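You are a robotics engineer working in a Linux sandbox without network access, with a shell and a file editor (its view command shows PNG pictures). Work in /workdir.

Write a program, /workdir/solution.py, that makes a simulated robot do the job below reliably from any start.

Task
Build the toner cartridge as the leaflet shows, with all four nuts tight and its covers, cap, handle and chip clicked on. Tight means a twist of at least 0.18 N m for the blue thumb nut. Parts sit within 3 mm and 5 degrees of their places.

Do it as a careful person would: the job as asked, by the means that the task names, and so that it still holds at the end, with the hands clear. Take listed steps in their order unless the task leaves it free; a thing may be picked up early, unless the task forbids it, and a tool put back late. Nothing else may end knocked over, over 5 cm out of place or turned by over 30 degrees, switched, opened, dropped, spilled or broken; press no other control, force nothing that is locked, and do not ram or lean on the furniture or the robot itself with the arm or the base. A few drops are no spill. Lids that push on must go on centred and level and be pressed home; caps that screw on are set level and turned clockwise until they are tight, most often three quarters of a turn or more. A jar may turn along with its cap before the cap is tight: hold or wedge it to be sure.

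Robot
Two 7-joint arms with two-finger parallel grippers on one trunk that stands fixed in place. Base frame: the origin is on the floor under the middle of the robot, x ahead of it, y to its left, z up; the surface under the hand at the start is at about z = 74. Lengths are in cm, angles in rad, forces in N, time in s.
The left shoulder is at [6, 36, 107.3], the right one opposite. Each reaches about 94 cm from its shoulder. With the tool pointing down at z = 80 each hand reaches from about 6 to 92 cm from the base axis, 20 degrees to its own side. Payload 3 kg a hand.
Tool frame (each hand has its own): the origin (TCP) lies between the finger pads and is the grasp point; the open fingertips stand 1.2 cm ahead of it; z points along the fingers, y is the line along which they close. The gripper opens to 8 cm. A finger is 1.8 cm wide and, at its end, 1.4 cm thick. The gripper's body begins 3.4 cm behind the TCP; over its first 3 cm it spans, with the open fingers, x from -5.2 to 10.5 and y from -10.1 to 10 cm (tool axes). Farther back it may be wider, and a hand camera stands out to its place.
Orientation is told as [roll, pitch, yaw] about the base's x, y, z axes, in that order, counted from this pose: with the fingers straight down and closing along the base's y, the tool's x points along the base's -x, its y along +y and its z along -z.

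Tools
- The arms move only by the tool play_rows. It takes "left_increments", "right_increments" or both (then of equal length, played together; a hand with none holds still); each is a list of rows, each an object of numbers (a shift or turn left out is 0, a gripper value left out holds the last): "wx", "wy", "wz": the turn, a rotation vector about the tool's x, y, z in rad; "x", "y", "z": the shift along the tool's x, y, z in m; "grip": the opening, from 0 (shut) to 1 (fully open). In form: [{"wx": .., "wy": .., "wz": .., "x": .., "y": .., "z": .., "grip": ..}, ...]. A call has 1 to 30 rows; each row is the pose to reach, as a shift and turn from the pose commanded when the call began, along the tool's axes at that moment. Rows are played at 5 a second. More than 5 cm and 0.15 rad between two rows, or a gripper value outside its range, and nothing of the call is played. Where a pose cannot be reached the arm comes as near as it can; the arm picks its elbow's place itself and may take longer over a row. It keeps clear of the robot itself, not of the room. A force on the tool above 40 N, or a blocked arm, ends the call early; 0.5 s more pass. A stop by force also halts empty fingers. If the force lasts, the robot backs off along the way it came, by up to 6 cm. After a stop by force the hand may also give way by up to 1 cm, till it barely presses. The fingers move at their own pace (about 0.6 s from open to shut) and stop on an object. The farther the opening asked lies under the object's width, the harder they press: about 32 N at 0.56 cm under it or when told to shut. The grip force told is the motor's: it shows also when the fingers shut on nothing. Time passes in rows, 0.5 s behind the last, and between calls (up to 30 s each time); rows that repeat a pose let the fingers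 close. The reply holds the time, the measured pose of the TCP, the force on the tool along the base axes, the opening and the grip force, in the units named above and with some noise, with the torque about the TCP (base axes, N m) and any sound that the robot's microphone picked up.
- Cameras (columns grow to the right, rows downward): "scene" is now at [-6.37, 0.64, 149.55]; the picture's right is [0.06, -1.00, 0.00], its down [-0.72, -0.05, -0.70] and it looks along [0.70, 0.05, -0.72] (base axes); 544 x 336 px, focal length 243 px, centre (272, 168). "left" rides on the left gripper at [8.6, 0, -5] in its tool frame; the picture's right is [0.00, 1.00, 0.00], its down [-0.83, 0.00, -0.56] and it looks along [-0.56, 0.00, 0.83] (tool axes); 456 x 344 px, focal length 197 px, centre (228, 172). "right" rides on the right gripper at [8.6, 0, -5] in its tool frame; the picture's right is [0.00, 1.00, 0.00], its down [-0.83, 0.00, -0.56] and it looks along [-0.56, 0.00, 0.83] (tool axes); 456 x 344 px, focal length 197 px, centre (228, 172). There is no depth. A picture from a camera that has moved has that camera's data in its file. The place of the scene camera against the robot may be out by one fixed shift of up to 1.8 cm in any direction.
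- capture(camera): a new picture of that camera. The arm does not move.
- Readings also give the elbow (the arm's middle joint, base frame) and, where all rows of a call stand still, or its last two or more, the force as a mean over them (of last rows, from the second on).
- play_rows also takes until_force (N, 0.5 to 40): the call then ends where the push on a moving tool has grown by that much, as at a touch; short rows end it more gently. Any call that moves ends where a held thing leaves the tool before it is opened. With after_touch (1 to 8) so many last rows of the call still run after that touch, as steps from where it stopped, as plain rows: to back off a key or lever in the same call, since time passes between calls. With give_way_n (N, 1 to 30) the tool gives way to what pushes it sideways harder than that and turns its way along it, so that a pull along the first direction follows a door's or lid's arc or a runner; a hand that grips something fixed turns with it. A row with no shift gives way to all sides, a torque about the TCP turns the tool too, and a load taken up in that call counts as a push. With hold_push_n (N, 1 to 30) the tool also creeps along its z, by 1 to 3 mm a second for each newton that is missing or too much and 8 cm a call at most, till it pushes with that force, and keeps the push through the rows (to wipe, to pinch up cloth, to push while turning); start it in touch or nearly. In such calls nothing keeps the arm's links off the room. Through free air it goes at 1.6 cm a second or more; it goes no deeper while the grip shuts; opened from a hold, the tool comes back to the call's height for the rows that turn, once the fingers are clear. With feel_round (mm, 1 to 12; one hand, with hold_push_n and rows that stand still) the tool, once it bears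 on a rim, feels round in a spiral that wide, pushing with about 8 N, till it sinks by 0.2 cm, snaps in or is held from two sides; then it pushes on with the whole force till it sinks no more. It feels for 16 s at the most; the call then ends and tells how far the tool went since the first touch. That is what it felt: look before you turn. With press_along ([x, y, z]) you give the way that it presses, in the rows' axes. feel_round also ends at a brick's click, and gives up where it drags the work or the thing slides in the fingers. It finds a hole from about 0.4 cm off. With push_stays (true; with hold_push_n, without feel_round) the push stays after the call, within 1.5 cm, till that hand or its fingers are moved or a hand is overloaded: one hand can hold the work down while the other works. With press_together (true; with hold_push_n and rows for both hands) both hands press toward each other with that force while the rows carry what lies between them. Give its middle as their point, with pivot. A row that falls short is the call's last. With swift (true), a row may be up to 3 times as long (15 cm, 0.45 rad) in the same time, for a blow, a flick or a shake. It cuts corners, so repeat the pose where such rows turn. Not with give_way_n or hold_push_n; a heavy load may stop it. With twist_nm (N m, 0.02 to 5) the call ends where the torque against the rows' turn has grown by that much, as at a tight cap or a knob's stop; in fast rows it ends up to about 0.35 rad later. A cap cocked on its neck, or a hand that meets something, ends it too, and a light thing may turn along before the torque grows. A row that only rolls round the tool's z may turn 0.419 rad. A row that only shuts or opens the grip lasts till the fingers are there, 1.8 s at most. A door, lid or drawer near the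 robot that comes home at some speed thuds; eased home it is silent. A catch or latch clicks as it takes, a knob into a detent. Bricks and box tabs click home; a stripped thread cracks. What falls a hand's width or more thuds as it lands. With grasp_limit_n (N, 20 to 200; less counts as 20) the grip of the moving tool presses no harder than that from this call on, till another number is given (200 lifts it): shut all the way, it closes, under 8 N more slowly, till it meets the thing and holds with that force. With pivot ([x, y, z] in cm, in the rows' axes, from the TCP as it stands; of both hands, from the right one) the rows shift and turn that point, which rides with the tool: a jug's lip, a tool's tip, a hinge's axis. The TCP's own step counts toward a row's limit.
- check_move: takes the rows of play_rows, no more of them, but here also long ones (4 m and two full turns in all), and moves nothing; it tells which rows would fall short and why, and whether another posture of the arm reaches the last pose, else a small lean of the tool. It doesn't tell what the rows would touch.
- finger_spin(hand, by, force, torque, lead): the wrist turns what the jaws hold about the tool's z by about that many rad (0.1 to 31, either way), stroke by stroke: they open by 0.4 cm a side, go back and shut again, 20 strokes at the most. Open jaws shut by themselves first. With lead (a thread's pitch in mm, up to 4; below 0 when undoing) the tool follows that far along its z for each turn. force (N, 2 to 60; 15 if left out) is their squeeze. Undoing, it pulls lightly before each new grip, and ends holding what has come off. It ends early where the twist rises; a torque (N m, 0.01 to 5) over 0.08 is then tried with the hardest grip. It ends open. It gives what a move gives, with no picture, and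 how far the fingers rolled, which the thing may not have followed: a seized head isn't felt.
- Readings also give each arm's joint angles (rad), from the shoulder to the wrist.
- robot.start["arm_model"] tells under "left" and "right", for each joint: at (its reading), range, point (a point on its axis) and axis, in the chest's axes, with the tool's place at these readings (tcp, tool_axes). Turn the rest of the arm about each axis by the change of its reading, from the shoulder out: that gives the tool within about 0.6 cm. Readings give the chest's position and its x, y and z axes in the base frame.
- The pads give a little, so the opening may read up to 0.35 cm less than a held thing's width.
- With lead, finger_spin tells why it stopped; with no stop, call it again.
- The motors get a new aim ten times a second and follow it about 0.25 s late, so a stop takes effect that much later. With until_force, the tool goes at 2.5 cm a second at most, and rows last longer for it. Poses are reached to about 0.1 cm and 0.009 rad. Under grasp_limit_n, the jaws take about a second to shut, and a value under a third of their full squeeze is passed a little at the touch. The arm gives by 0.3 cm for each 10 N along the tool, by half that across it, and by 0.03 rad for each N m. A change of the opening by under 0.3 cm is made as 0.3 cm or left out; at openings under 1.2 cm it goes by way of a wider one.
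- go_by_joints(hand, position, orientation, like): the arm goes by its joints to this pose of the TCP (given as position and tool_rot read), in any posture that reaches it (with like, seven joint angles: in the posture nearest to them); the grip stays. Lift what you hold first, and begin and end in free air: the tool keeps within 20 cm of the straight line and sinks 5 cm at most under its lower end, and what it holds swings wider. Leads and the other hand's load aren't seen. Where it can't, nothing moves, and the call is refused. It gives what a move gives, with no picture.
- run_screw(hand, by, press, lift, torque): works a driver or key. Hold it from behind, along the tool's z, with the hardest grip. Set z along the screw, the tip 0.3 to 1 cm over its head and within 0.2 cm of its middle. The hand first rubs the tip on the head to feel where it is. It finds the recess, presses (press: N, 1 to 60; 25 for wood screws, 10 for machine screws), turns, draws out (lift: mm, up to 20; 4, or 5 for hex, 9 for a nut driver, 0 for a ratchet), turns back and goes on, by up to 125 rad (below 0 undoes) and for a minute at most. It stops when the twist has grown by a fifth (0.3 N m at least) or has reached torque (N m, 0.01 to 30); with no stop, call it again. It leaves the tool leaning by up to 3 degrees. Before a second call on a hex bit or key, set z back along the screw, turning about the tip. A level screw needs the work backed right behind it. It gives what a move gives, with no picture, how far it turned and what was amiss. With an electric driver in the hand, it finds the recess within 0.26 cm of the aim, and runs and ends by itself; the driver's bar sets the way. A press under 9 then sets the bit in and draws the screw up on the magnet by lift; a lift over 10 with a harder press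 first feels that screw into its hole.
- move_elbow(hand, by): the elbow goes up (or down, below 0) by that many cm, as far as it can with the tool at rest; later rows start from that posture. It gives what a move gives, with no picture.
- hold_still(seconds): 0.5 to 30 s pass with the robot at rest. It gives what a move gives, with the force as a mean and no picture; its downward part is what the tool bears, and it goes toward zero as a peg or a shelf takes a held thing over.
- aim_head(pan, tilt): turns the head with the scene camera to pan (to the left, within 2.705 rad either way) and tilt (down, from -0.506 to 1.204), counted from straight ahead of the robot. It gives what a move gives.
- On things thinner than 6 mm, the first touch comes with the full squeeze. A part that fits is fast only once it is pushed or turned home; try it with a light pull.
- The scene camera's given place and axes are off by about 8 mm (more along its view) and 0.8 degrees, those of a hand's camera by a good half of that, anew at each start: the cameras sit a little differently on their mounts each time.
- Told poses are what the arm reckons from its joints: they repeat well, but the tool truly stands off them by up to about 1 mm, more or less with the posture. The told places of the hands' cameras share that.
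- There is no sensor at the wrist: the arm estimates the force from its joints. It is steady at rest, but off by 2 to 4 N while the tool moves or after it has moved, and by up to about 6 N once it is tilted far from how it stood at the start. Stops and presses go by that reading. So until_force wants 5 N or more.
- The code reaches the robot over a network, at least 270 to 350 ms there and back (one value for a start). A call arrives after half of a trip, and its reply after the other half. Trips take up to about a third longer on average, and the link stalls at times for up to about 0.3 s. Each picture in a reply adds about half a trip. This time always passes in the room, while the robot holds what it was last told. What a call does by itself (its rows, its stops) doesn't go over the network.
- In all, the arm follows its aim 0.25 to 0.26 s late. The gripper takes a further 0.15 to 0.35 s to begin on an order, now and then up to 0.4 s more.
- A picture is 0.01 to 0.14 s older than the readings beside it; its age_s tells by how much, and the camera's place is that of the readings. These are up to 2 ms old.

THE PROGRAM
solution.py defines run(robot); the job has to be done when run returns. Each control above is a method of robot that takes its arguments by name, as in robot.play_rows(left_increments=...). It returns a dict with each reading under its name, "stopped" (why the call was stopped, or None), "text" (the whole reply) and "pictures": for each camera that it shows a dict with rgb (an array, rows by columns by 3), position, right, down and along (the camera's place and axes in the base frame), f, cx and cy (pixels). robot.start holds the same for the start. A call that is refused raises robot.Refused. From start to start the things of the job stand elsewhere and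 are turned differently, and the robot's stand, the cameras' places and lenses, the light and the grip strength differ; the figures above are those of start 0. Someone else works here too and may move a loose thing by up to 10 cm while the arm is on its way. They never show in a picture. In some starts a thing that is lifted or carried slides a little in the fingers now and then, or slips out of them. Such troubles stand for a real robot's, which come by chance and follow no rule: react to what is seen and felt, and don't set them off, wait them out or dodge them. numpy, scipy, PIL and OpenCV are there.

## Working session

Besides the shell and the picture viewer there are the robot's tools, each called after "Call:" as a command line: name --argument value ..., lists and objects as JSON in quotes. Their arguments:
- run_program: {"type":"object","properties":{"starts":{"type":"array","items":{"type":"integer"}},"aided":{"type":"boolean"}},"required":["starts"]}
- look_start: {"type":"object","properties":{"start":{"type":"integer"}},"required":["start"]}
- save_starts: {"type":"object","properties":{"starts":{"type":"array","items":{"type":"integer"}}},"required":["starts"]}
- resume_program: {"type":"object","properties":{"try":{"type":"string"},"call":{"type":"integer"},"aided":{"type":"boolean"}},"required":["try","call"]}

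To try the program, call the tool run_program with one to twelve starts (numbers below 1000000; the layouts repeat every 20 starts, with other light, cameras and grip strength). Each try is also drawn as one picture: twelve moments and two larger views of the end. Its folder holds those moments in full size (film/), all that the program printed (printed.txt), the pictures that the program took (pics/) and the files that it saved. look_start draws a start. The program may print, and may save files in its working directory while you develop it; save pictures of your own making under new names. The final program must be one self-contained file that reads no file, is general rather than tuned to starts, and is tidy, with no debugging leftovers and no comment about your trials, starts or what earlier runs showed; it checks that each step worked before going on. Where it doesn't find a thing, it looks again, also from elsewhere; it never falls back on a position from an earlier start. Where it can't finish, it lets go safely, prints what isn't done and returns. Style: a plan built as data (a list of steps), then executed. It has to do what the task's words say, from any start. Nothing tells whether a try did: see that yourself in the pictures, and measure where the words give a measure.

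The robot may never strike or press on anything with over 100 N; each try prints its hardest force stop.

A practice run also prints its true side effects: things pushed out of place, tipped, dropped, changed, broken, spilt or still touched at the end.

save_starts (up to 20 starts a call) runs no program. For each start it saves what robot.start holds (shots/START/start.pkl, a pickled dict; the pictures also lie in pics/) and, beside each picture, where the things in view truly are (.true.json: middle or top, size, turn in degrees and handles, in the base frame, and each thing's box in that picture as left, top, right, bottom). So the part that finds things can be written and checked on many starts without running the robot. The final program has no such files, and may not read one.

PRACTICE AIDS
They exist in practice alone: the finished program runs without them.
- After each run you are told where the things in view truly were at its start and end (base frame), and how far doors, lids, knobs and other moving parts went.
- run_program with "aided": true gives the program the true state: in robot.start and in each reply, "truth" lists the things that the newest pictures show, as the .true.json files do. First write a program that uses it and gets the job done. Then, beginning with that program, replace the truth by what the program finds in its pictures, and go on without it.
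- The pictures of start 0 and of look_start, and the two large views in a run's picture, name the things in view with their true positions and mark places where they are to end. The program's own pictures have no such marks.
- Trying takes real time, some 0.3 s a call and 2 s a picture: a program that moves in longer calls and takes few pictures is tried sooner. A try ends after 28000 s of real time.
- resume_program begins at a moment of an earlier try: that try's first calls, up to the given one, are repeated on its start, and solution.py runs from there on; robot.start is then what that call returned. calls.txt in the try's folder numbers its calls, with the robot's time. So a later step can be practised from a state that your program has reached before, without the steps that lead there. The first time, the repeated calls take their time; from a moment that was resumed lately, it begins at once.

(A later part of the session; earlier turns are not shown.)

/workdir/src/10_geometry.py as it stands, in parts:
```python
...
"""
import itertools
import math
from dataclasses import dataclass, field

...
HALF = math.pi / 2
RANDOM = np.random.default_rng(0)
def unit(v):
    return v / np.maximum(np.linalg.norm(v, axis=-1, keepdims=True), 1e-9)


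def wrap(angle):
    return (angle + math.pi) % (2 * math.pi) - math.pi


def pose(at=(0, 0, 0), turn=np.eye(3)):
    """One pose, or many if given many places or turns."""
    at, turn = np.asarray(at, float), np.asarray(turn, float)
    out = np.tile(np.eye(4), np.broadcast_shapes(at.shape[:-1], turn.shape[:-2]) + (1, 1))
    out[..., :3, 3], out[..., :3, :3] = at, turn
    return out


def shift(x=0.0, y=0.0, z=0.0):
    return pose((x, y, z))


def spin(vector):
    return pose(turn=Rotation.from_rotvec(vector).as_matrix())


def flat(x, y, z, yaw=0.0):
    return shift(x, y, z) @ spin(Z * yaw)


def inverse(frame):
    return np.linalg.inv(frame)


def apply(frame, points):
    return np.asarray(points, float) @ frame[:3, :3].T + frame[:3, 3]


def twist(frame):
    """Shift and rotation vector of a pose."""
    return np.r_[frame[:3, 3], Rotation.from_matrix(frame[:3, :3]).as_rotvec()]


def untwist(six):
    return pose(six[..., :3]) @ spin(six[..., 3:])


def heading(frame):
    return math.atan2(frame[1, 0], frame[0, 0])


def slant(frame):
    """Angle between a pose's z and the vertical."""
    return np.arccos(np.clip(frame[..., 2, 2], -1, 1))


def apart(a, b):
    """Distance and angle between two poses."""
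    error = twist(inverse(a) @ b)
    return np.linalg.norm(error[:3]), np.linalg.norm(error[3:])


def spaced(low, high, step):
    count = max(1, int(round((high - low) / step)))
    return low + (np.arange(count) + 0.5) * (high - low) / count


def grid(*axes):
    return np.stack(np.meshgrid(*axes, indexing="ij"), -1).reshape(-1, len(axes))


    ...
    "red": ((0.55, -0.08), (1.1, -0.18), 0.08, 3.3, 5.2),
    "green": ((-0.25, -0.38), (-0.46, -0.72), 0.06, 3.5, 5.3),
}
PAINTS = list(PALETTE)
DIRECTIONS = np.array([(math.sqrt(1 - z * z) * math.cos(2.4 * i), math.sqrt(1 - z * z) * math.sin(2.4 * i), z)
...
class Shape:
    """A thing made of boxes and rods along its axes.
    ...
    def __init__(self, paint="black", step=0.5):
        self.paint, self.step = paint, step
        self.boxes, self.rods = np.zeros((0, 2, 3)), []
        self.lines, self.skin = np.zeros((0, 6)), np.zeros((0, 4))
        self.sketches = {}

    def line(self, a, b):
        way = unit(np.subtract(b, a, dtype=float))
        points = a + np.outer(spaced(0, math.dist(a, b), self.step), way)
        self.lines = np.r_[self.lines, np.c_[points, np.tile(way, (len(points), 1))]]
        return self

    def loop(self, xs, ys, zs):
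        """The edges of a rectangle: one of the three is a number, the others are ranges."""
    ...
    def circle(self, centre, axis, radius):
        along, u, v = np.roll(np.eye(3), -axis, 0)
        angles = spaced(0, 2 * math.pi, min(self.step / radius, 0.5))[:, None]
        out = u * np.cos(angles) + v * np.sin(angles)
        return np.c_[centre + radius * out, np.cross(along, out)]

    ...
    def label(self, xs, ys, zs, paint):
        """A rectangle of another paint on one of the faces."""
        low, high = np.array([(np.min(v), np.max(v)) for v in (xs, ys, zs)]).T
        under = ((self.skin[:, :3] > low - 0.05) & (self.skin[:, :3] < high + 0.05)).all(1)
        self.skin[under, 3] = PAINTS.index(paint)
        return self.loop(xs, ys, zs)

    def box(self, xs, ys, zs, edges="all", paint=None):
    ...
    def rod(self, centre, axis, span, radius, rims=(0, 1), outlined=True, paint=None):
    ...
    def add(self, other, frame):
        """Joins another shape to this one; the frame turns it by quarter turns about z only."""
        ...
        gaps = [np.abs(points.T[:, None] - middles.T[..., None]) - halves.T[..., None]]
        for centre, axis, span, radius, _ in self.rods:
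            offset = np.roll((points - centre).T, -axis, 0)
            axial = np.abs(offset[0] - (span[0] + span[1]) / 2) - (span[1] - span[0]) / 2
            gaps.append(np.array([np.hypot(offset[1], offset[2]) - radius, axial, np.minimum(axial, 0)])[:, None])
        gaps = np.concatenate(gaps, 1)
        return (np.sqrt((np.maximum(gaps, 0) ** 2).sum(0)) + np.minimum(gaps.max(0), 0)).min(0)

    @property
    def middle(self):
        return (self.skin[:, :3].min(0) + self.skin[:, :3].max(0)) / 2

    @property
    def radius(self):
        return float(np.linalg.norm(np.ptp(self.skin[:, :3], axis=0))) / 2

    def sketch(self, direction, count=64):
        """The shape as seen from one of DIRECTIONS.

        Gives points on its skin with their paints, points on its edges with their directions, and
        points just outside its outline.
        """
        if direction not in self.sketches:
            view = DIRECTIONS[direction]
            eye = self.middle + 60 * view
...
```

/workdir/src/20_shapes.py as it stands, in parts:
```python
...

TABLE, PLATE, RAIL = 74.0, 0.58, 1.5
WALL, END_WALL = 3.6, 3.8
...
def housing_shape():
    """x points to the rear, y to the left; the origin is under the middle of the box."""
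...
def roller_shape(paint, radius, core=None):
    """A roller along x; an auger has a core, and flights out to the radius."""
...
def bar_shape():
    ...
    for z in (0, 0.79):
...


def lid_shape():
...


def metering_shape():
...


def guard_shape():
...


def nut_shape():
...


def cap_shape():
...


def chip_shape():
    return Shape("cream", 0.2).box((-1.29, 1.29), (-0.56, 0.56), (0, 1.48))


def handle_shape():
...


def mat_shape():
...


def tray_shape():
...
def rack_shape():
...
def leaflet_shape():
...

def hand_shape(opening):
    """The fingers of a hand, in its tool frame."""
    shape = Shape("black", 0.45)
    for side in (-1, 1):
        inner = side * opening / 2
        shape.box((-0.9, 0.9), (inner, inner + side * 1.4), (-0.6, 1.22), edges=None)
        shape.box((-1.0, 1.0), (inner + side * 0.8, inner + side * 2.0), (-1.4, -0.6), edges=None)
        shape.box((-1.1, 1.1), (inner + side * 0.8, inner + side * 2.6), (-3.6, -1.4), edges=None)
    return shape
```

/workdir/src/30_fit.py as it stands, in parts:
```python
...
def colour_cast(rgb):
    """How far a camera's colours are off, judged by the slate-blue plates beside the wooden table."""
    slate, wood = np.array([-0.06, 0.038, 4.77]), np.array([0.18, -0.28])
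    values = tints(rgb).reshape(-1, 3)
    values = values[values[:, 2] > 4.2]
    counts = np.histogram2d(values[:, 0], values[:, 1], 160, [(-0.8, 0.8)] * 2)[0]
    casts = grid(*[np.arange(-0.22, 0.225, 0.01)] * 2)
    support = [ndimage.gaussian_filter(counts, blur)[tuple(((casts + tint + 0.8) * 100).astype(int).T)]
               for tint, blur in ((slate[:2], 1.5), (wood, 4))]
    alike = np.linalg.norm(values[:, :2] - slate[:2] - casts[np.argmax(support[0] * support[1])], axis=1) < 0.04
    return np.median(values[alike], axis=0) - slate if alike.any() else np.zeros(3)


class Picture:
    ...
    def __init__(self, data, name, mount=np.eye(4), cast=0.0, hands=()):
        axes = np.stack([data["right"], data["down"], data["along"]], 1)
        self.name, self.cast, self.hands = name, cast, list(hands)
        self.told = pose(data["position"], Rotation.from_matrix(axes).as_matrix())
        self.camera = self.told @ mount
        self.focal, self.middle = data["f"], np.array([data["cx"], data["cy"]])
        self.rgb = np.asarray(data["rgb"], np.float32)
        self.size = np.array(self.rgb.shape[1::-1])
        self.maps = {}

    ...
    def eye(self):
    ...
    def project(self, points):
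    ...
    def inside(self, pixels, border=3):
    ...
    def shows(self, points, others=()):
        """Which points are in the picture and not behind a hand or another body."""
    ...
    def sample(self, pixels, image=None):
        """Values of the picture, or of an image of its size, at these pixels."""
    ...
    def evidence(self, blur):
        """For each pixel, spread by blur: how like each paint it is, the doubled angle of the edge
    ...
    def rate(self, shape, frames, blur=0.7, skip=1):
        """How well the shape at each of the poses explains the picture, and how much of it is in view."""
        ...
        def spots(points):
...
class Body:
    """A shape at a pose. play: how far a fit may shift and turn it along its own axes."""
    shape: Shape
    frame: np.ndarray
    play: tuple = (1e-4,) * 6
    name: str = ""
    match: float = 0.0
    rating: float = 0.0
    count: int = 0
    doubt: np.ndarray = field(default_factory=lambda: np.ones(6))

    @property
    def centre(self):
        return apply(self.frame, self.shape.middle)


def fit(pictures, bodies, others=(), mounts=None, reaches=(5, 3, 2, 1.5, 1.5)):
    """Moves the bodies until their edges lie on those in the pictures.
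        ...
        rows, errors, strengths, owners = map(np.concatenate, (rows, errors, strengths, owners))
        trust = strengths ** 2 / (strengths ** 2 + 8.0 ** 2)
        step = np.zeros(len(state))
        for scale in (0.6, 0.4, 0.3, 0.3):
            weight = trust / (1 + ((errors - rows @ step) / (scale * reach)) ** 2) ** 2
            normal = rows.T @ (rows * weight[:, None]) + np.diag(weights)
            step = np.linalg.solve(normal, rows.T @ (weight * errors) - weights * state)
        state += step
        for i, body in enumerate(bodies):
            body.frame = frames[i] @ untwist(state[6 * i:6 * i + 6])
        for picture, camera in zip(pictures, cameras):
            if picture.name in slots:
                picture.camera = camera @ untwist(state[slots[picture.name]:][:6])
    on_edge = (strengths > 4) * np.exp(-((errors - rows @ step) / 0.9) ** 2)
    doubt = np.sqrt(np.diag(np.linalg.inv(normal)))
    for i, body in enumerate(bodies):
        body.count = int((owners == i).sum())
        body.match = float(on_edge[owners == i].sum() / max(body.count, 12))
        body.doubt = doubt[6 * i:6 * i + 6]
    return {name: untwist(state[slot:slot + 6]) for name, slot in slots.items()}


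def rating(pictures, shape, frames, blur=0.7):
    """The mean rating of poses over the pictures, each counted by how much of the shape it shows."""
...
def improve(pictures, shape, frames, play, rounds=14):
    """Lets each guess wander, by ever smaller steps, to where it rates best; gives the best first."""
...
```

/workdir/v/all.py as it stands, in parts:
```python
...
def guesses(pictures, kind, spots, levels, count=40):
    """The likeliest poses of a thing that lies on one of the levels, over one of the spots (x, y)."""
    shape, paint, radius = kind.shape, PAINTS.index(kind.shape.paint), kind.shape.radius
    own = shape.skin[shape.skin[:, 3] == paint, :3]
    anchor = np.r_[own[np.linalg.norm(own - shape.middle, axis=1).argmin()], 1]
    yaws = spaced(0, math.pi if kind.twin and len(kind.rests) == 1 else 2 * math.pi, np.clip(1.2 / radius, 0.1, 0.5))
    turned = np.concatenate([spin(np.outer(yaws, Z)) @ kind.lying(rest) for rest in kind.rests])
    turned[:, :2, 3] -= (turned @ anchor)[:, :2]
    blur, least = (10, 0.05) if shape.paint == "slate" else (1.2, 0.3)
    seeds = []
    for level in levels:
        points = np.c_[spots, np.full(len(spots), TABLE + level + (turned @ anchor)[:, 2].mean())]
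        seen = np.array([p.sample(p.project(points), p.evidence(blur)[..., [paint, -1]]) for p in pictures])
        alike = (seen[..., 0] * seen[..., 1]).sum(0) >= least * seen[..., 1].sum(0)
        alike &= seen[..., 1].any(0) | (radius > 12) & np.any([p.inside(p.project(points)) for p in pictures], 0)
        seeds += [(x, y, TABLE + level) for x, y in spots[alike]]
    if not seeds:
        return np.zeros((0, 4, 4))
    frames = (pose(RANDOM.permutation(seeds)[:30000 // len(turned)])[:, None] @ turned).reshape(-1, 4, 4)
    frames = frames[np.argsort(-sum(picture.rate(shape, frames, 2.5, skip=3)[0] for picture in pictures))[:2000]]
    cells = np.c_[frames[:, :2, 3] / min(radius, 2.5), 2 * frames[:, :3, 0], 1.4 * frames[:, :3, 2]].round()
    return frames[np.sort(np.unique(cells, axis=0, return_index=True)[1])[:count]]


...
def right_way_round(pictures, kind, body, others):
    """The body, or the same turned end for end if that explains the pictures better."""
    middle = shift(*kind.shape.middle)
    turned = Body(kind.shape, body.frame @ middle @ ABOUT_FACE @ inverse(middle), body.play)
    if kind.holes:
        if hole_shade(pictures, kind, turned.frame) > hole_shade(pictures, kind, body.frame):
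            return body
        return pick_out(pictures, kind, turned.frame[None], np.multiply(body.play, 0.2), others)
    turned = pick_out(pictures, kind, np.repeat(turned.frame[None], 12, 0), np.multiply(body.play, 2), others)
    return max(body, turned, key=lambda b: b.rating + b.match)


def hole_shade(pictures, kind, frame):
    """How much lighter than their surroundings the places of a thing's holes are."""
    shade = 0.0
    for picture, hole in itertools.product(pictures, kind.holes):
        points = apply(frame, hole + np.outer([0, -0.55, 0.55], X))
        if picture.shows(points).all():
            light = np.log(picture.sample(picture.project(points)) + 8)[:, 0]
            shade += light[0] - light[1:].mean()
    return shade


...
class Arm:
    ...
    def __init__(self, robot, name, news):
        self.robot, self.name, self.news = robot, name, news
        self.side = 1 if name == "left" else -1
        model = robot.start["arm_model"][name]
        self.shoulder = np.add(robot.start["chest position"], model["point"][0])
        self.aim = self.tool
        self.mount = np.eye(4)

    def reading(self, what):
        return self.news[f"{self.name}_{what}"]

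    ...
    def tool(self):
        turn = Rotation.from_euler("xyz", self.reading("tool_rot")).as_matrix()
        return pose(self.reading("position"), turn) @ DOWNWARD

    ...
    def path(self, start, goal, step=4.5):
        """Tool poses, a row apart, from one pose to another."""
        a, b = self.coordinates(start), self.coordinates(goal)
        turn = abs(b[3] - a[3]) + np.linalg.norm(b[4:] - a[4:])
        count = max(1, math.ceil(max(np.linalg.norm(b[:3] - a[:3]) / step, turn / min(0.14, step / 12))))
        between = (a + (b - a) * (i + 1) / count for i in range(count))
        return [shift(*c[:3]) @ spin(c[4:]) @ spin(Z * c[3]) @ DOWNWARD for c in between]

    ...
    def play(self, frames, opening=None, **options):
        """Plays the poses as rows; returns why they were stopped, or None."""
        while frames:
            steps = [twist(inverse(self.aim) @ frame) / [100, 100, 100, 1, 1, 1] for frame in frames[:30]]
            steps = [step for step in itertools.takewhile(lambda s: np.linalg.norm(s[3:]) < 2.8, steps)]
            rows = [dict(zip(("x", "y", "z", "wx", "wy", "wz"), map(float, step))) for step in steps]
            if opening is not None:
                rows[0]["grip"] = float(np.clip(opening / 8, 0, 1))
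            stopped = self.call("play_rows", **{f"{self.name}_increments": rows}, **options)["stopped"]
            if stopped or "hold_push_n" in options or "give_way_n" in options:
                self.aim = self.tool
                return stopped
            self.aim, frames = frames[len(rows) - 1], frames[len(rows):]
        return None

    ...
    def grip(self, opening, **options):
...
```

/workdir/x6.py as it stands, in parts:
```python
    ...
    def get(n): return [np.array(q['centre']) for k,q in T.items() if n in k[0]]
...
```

```bash
cd /workdir
python3 - <<'E'
import re
p='src/10_geometry.py';s=open(p).read()
s=s.replace("import itertools\n","import functools\nimport itertools\n")
s=s.replace('''    "green": ((-0.25, -0.38), (-0.46, -0.72), 0.06, 3.5, 5.3),
''','''    "green": ((-0.25, -0.38), (-0.46, -0.72), 0.06, 3.5, 5.3),
    "circuit": ((-0.25, -0.2), (0.15, -0.6), 0.1, 2.5, 4.8),
''')
s=s.replace('''    @property
    def middle(self):
        return (self.skin[:, :3].min(0) + self.skin[:, :3].max(0)) / 2

    @property
    def radius(self):
        return float(np.linalg.norm(np.ptp(self.skin[:, :3], axis=0))) / 2
''','''    @functools.cached_property
    def corners(self):
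        """The corners of its boxes and points on the rims of its rods."""
        rims = [self.circle(centre + np.eye(3)[axis] * end, axis, radius)[:, :3]
                for centre, axis, span, radius, _ in self.rods for end in span]
        return np.concatenate([grid(*box.T) for box in self.boxes] + rims)

    @functools.cached_property
    def middle(self):
        return (self.corners.min(0) + self.corners.max(0)) / 2

    @functools.cached_property
    def radius(self):
        return float(np.linalg.norm(np.ptp(self.corners, axis=0))) / 2

    def lowest(self, frames):
        """The height of its lowest point, at one pose or at many."""
        return (frames[..., 2, :3] @ self.corners.T).min(-1) + frames[..., 2, 3]
''')
s=s.replace('''        self.sketches = {}
        return self

    def edges''','''        return self

    def edges''')
s=s.replace('''def heading(frame):
    return math.atan2(frame[1, 0], frame[0, 0])
''','''def heading(frame):
    return math.atan2(frame[1, 0], frame[0, 0])


def turn_between(a, b):
    """The shortest turn that takes direction a to direction b."""
    return spin(unit(np.cross(a, b)) * math.acos(np.clip(np.dot(a, b), -1, 1)))
''')
s=s.replace('''    """Distance and angle between two poses."""
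    error = twist(inverse(a) @ b)
    return np.linalg.norm(error[:3]), np.linalg.norm(error[3:])
''','''    """Distance and angle between two poses."""
    trace = (a[..., :3, :3] * b[..., :3, :3]).sum((-2, -1))
    return np.linalg.norm(a[..., :3, 3] - b[..., :3, 3], axis=-1), np.arccos(np.clip((trace - 1) / 2, -1, 1))


def alike(a, b, distance, angle):
    gap, turn = apart(a, b)
    return (gap < distance) & (turn < angle)
''')
open(p,'w').write(s)

p='src/20_shapes.py';s=open(p).read()
s=s.replace('''    return Shape("cream", 0.2).box((-1.29, 1.29), (-0.56, 0.56), (0, 1.48))
''','''    shape = Shape("cream", 0.2).box((-1.29, 1.29), (-0.56, 0.56), (0, 1.48))
    return shape.label((-1.2, 1.2), (-0.47, 0.47), 1.48, "circuit")
''')
i=s.index('def hand_shape')
s=s[:i]+'''@functools.lru_cache(maxsize=None)
def hand_shape(opening, whole=True):
    """A hand with its camera and wrist, or only its fingers, in the tool frame."""
    shape = Shape("black", 1.0)
    for side in (-1, 1):
        inner = side * opening / 2
        shape.box((-0.9, 0.9), (inner, inner + side * 1.4), (-0.6, TIP), edges=None)
        shape.box((-1.0, 1.0), (inner + side * 0.8, inner + side * 2.0), (-1.4, -0.6), edges=None)
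        shape.box((-1.1, 1.1), (inner + side * 0.8, inner + side * 2.6), (-3.6, -1.4), edges=None)
    if whole:
        shape.box((-2.1, 2.1), (-10.3, 10.3), (-10.5, -3.3)).box((-5.35, 0), (-1.8, 1.8), (-8.5, -4.45))
        shape.box((2, 11.15), (-1.5, 1.5), (-8.5, -4.75)).rod((0, 0, 0), 2, (-26, -10.5), 5.2, rims=())
    return shape
'''
s=s.replace("TABLE, PLATE, RAIL = 74.0, 0.58, 1.5","TABLE, PLATE, RAIL, TIP = 74.0, 0.58, 1.5, 1.22")
open(p,'w').write(s)

p='src/30_fit.py';s=open(p).read()
s=s.replace('''    count: int = 0
    doubt: np.ndarray = field(default_factory=lambda: np.ones(6))

    @property
    def centre(self):
        return apply(self.frame, self.shape.middle)
''','''
    @property
    def centre(self):
        return apply(self.frame, self.shape.middle)

    @property
    def merit(self):
        return self.match + self.rating
''')
s=s.replace('''    doubt = np.sqrt(np.diag(np.linalg.inv(normal)))
    for i, body in enumerate(bodies):
        body.count = int((owners == i).sum())
        body.match = float(on_edge[owners == i].sum() / max(body.count, 12))
        body.doubt = doubt[6 * i:6 * i + 6]
''','''    for i, body in enumerate(bodies):
        body.match = float(on_edge[owners == i].sum() / max((owners == i).sum(), 12))
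''')
s=s.replace("alike = np.linalg.norm(values","plates = np.linalg.norm(values").replace("np.median(values[alike], axis=0) - slate if alike.any()","np.median(values[plates], axis=0) - slate if plates.any()")
open(p,'w').write(s)
E
sed -i 's/from dataclasses import dataclass, field/from dataclasses import dataclass/' src/10_geometry.py
cat > src/40_kinds.py <<'E'


# ---------------------------------------------------------------- kinds of things, and how to hold them

DOWNWARD = pose(turn=np.diag([-1.0, 1.0, -1.0]))
ABOUT_FACE = spin(Z * math.pi)
UPRIGHT, ON_SIDE, OTHER_SIDE, UPSIDE_DOWN, ON_END = X * 0, X * HALF, X * -HALF, X * math.pi, Y * HALF


def tool_at(at, yaw=0.0, pitch=0.0):
    """A tool that points down; pitch lifts its camera."""
    return flat(*at, yaw) @ spin(Y * pitch) @ DOWNWARD


@dataclass(eq=False)
class Grip:
    """The tool's pose in a part's frame, how wide the part is there, and how poor a hold it is."""
    frame: np.ndarray
    width: float
    cost: float

    @property
    def to_take(self):
        return min(self.width + 1.4, 8.0)

    @property
    def to_leave(self):
        return max(self.width + 0.6, 1.5)


def from_above(x, y, tips, yaws, width, cost=0.0):
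    """Grips on an upright part, with the fingertips down to the given height."""
    return [Grip(tool_at((x, y, tips + TIP * math.cos(pitch) + 0.9 * abs(math.sin(pitch))), yaw, pitch), width,
                 cost + abs(pitch)) for yaw in yaws for pitch in np.arange(-4, 7) / 10]


def all_round(closing, width, across, heights, cost=0.0):
    """Grips from every side on a small part; the fingers close along its x or y on a face of the given extent."""
    face = np.roll(grid([0], spaced(-across / 2, across / 2, 0.15), spaced(*heights, 0.15)), 0, 1)
    face[:, :2] = face[:, :2] if closing == 0 else face[:, 1::-1]
    yaws = np.array([0, math.pi]) + (HALF if closing == 0 else 0)
    offsets = pose(grid([-0.7, -0.4, 0, 0.4, 0.7], [0], [0, -0.25, -0.5, -0.75, -1.0]))
    frames = np.concatenate([tool_at(face.mean(0), yaw, pitch) @ offsets
                             for yaw in yaws for pitch in np.arange(-24, 24) * math.pi / 24])
    on_pad = np.einsum("gij,pj->gpi", inverse(frames)[:, [0, 2]], np.c_[face, np.ones(len(face))])
    cover = (np.abs(on_pad - [0, 0.25]) < 0.85).all(2).mean(1)
    cover = cover / cover.max() - 0.3 * np.abs(on_pad[..., 0].mean(1))
    return [Grip(frame, width, cost + 1 - share) for frame, share in zip(frames, cover) if share > 0.2]


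@dataclass(eq=False)
class Kind:
    """What is known of a kind of thing.

    level: how high above the table its lowest point is likely to be. rests: the turns in which it
    may lie. round_axis: an axis about which it may turn unseen. twin: whether it is the same when
    turned end for end. holes: points on its top that tell its two ends apart.
    """
    shape: Shape
    level: float
    grips: list = ()
    rests: tuple = (UPRIGHT,)
    round_axis: int = None
    twin: bool = True
    holes: tuple = ()

    @property
    def small(self):
        return self.shape.radius < 5

    def lying(self, rest):
        """Its pose in one of its rests, with its middle over the origin and its lowest point there."""
        turned = spin(rest) @ shift(*-self.shape.middle)
        return shift(z=-self.shape.lowest(turned)) @ turned

    def play(self, shifts, turns):
        play = np.r_[np.ones(3) * shifts, np.ones(3) * turns]
        if self.round_axis is not None:
            play[3 + self.round_axis] = 1e-4
        return play

    def same_as(self, frame):
        """The poses that can't be told from this one."""
        if self.round_axis == 2:
            level = math.atan2(frame[2, 1], frame[2, 0]) + HALF
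            return frame @ spin(np.outer(level + np.arange(24) * math.pi / 12, Z))
        frames = np.array([frame, frame @ ABOUT_FACE] if self.twin else [frame])
        if self.round_axis == 0:
            rolls = np.arange(-3, 4) / 10
            return np.concatenate([f @ spin(np.outer(rolls - math.atan2(f[2, 1], f[2, 2]), X)) for f in frames])
        return frames

    def off(self, frame, goal):
        """How far a thing is from a goal, and by what angle it is turned from it."""
        error = inverse(goal) @ frame
        distance = np.linalg.norm(apply(error, self.shape.middle) - self.shape.middle)
        if self.round_axis is None:
            return distance, apart(self.same_as(error), np.eye(4))[1].min()
        along = error[self.round_axis, self.round_axis]
        return distance, math.acos(min(abs(along) if self.round_axis == 0 else along, 1))


def roller_kind(paint, radius, core=None):
    grips = from_above(-4.4, 0, -0.47, [0], 2 * radius) + from_above(0, 0, -0.47, [0], 2 * radius, 1.0)
    return Kind(roller_shape(paint, radius, core), 2.6 - (core or radius), grips, round_axis=0)


LENGTHWISE, CROSSWISE = (-HALF, HALF), (0, math.pi)
KINDS = {
    "leaflet": Kind(leaflet_shape(), -0.3),
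    "mat": Kind(mat_shape(), 0.03),
    "rack": Kind(rack_shape(), 0.03),
    "tray": Kind(tray_shape(), 0.03, twin=False),
    "housing": Kind(housing_shape(), 0.0, from_above(-7.55, 0, 2.2, LENGTHWISE, 0.57), twin=False),
    "auger": roller_kind("white", 1.05, 0.5),
    "supply": roller_kind("yellow", 0.8),
    "developer": roller_kind("black", 1.0),
    "charge": roller_kind("grey", 0.65),
    "drum": roller_kind("teal", 1.2),
    "bar": Kind(bar_shape(), RAIL, from_above(3.2, 0, 0.15, [0], 1.4) + from_above(0.8, 0, 0.15, CROSSWISE, 1.4, 0.4),
                twin=False, holes=((-2.65, 0, 0.79), (6.74, 0, 0.79))),
    "lid": Kind(lid_shape(), RAIL, from_above(0, 0, 0.92, LENGTHWISE, 6.4), twin=False),
    "metering": Kind(metering_shape(), RAIL, from_above(0, 0, 0.24, CROSSWISE, 1.4), twin=False),
    "guard": Kind(guard_shape(), RAIL,
                  from_above(0, -0.05, 0.45, LENGTHWISE, 5.94) + from_above(0, -0.05, 0.45, CROSSWISE, 0.5, 0.3),
                  twin=False, holes=((-9, 2.09, 0.26), (9, 2.09, 0.26))),
    "nut": Kind(nut_shape(), 0.4, all_round(0, 2.6, 0.9, (0.5, 1.5)),
                (UPRIGHT, X * 0.69, ON_SIDE, UPSIDE_DOWN), round_axis=2),
    "cap": Kind(cap_shape(), 0.4, all_round(0, 2.58, 0.9, (0, 1.42)),
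                (UPRIGHT, X * 0.35, ON_SIDE, UPSIDE_DOWN), round_axis=2),
    "chip": Kind(chip_shape(), 0.4, all_round(0, 2.58, 1.12, (0, 1.48)) + all_round(1, 1.12, 2.58, (0, 1.48)),
                 (UPRIGHT, ON_SIDE, OTHER_SIDE, UPSIDE_DOWN, ON_END)),
    "handle": Kind(handle_shape(), 0.4, from_above(0, 0, 1.3, CROSSWISE, 1.48) + all_round(0, 7.16, 1.56, (0.6, 2.75)),
                   (UPRIGHT, ON_SIDE, OTHER_SIDE, UPSIDE_DOWN)),
}
E
python3 - <<'E'
p='/workdir/src/40_kinds.py';s=open(p).read()
s=s.replace('''    face = np.roll(grid([0], spaced(-across / 2, across / 2, 0.15), spaced(*heights, 0.15)), 0, 1)
    face[:, :2] = face[:, :2] if closing == 0 else face[:, 1::-1]
''','''    spans = [[0], spaced(-across / 2, across / 2, 0.15)]
    face = grid(spans[closing], spans[1 - closing], spaced(*heights, 0.15))
''')
open(p,'w').write(s)
E
cat > src/45_search.py <<'E'


# ---------------------------------------------------------------- searching pictures for things

def guesses(pictures, kind, shape, spots, levels, vacant, count=40):
    """The likeliest poses of a thing that lies on one of the levels, over one of the spots (x, y)."""
    paint, radius = PAINTS.index(shape.paint), shape.radius
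    own = shape.skin[shape.skin[:, 3] == paint, :3]
    anchor = np.r_[own[np.linalg.norm(own - shape.middle, axis=1).argmin()], 1]
    yaws = spaced(0, math.pi if kind.twin and len(kind.rests) == 1 else 2 * math.pi, np.clip(1.2 / radius, 0.1, 0.5))
    turned = np.concatenate([spin(np.outer(yaws, Z)) @ kind.lying(rest) for rest in kind.rests])
    turned[:, :2, 3] -= (turned @ anchor)[:, :2]
    blur, least = (10, 0.05) if shape.paint == "slate" else (1.2, 0.3)
    seeds = []
    for level in levels:
        points = np.c_[spots, np.full(len(spots), TABLE + level + (turned @ anchor)[:, 2].mean())]
        seen = np.array([p.sample(p.project(points), p.evidence(blur)[..., [paint, -1]]) for p in pictures])
        likely = (seen[..., 0] * seen[..., 1]).sum(0) >= least * seen[..., 1].sum(0)
        likely &= seen[..., 1].any(0) | (radius > 12) & np.any([p.inside(p.project(points)) for p in pictures], 0)
        seeds += [(x, y, TABLE + level) for x, y in spots[likely & vacant(points)]]
    if not seeds:
        return np.zeros((0, 4, 4))
    frames = (pose(RANDOM.permutation(seeds)[:30000 // len(turned)])[:, None] @ turned).reshape(-1, 4, 4)
    frames = frames[np.argsort(-sum(picture.rate(shape, frames, 2.5, skip=3)[0] for picture in pictures))[:2000]]
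    cells = np.c_[frames[:, :2, 3] / min(radius, 2.5), 2 * frames[:, :3, 0], 1.4 * frames[:, :3, 2]].round()
    return frames[np.sort(np.unique(cells, axis=0, return_index=True)[1])[:count]]


def judged(pictures, shape, frame, play, others):
    """A Body fitted to the pictures from this pose, with its match and rating."""
    body = Body(shape, frame, play)
    fit(pictures, [body], others, reaches=(3, 2, 1.5, 1.5))
    body.rating = rating(pictures, shape, body.frame[None])[0]
    return body


def pick_out(pictures, shape, frames, play, others):
    """Improves guessed poses, and fits the best few that differ."""
    distinct = []
    for frame in improve(pictures, shape, frames, play):
        if len(distinct) < 4 and not any(alike(frame, other, 0.25, 0.08) for other in distinct):
            distinct.append(frame)
    return [judged(pictures, shape, frame, np.minimum(play, np.repeat((0.4, 0.15), 3)), others) for frame in distinct]


def best_of(bodies):
    return max(bodies, key=lambda body: body.merit, default=None)


def right_way_round(pictures, kind, body, others):
    """The body, or the same turned end for end if that explains the pictures better."""
    middle = shift(*body.shape.middle)
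    turned = body.frame @ middle @ ABOUT_FACE @ inverse(middle)
    if kind.holes:
        if hole_shade(pictures, kind, turned) > hole_shade(pictures, kind, body.frame):
            return body
        return judged(pictures, body.shape, turned, body.play, others)
    return best_of([body] + pick_out(pictures, body.shape, np.array([turned] * 12), 2 * body.play, others))


def hole_shade(pictures, kind, frame):
    """How much lighter than their surroundings the places of a thing's holes are."""
    shade = 0.0
    for picture, hole in itertools.product(pictures, kind.holes):
        points = apply(frame, hole + np.outer([0, -0.55, 0.55], X))
        if picture.shows(points).all():
            light = np.log(picture.sample(picture.project(points)) + 8)[:, 0]
            shade += light[0] - light[1:].mean()
    return shade
E
cat > src/50_arms.py <<'E'


# ---------------------------------------------------------------- arms

SIGHT = np.array([-0.5624, 0, 0.8269])
LENS = np.array([8.6, 0, -5.0])


class Trouble(Exception):
    """Something did not go as it should."""


class Arm:
    """One arm: where it is, where it was told to be, what it holds, and its moves."""

    def __init__(self, robot, name, news):
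        self.robot, self.name, self.news = robot, name, news
        self.side = 1 if name == "left" else -1
        self.shoulder = np.add(robot.start["chest position"], robot.start["arm_model"][name]["point"][0])
        self.home = tool_at((45, 48 * self.side, 98))
        self.aim = self.tool
        self.mount, self.cast = np.eye(4), None
        self.held, self.grip, self.in_hand = None, None, None
        self.shunned, self.clicks = [], 0

    def reading(self, what):
        return self.news[f"{self.name}_{what}"]

    @property
    def tool(self):
        turn = Rotation.from_euler("xyz", self.reading("tool_rot")).as_matrix()
        return pose(self.reading("position"), turn) @ DOWNWARD

    @property
    def opening(self):
        return round(self.reading("opening"), 1)

    def easiest_yaw(self, tools):
        """The yaw in the middle of the wrist's range at the tool's place."""
        offset = tools[..., :3, 3] - self.shoulder
        return np.arctan2(offset[..., 1], offset[..., 0]) - 0.785 * self.side

    def yaw(self, tools):
        middle = self.easiest_yaw(tools)
        yaw = np.arctan2(-tools[..., 1, 0] - tools[..., 0, 1], tools[..., 1, 1] - tools[..., 0, 0])
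        return middle + wrap(yaw - middle)

    def spare(self, tools):
        """By how many cm the poses lie within the arm's reach and the wrist's range."""
        pointing = tools[..., :3, 2]
        wrist = tools[..., :3, 3] - 20.7 * pointing - self.shoulder
        along = (wrist * pointing).sum(-1)
        stretch = np.hypot(along, np.linalg.norm(wrist - along[..., None] * pointing, axis=-1) - 8.8)
        return np.minimum(71.9 - stretch, 20 * (2.65 - np.abs(self.yaw(tools) - self.easiest_yaw(tools))))

    def strain(self, tools, steepest=1.1):
        """How awkward the poses are for this arm; infinite where it can't take them."""
        spare, lean, roll = self.spare(tools), math.pi - slant(tools), np.abs(tools[..., 2, 1])
        cost = (lean + 2 * roll + 0.15 * np.maximum(3 - spare, 0) + 0.05 * np.abs(self.yaw(tools) - self.yaw(self.aim))
                + 0.004 * apart(tools, self.aim)[0] + sum(2 * alike(tools, bad, 1.5, 0.35) for bad in self.shunned))
        return np.where((spare > 0.5) & (lean < steepest) & (roll < 0.4), cost, np.inf)

    def path(self, start, goal, step):
        """Tool poses, a row apart, from one pose to another."""
        a, b = (np.r_[f[:3, 3], self.yaw(f), twist(turn_between(-Z, f[:3, 2]))[3:]] for f in (start, goal))
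        turn = abs(b[3] - a[3]) + np.linalg.norm(b[4:] - a[4:])
        count = max(1, math.ceil(max(np.linalg.norm(b[:3] - a[:3]) / step, turn / min(0.14, step / 12))))
        between = (a + (b - a) * (i + 1) / count for i in range(count))
        return [shift(*c[:3]) @ spin(c[4:]) @ spin(Z * c[3]) @ DOWNWARD for c in between]

    def rows(self, rows, **options):
        """Plays rows; returns why they were stopped, or None."""
        reply = self.robot.play_rows(**{f"{self.name}_increments": rows}, **options)
        self.news.update(reply)
        self.clicks += any(sound in str(reply.get("heard")) for sound in ("snap", "click"))
        if reply["stopped"] or "hold_push_n" in options or any("out of reach" in key for key in reply):
            self.aim = self.tool
        else:
            last = np.array([rows[-1].get(key, 0) for key in ("x", "y", "z", "wx", "wy", "wz")])
            self.aim = self.aim @ untwist(last * np.repeat((100, 1), 3))
        if self.held:
            self.held.frame = self.tool @ self.in_hand
            if self.opening < max(self.grip.width - 0.7, 0.25):
                lost, self.held = self.held, None
                raise Trouble(f"the {lost.name} slipped out of the fingers")
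        return reply["stopped"]

    def play(self, frames, opening=None, **options):
        """Plays the poses as rows; returns why they were stopped, or None."""
        while frames:
            steps = [twist(inverse(self.aim) @ frame) / np.repeat((100, 1), 3) for frame in frames[:30]]
            rows = [dict(zip(("x", "y", "z", "wx", "wy", "wz"), map(float, step)))
                    for step in itertools.takewhile(lambda s: np.linalg.norm(s[3:]) < 2.8, steps)]
            if opening is not None:
                rows[0]["grip"] = min(opening / 8, 1.0)
            stopped = self.rows(rows, **options)
            if stopped or not alike(self.aim, frames[len(rows) - 1], 0.01, 0.001):
                return stopped or "fell short"
            frames = frames[len(rows):]
        return None

    def open(self, opening):
        self.held = None
        self.play([self.aim], opening)

    def shut(self):
        self.play([self.aim], 0.0)

    def feel(self, goal, step, force):
        """Moves slowly to the goal; returns whether something stood in the way."""
        return bool(self.play(self.path(self.aim, goal, step), until_force=force))

    def go(self, legs, opening=None):
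        """Moves through free air, by legs (goal, length of a row), and takes out what the tool then stands off."""
        frames = [self.aim]
        for goal, step in legs:
            frames += self.path(frames[-1], goal, step)
        stopped = self.play(frames[1:] + [goal], opening)
        if not alike(self.tool, goal, 1.0, 0.06):
            self.aim = self.tool
            self.shunned.append(goal)
            raise Trouble(f"the {self.name} arm did not get there ({stopped})")
        error = twist(inverse(self.aim) @ self.tool)
        self.aim = self.aim @ untwist(error * (0.6 if np.linalg.norm(error[:3]) < 0.2 else 1))

    def settle(self, goal, step=1.5):
        """Moves through free air to just this pose."""
        self.go([(goal, step)])
        if not alike(self.tool, goal, 0.1, 0.008):
            self.go([(goal, step)])
E
```

```text
(no output)
```

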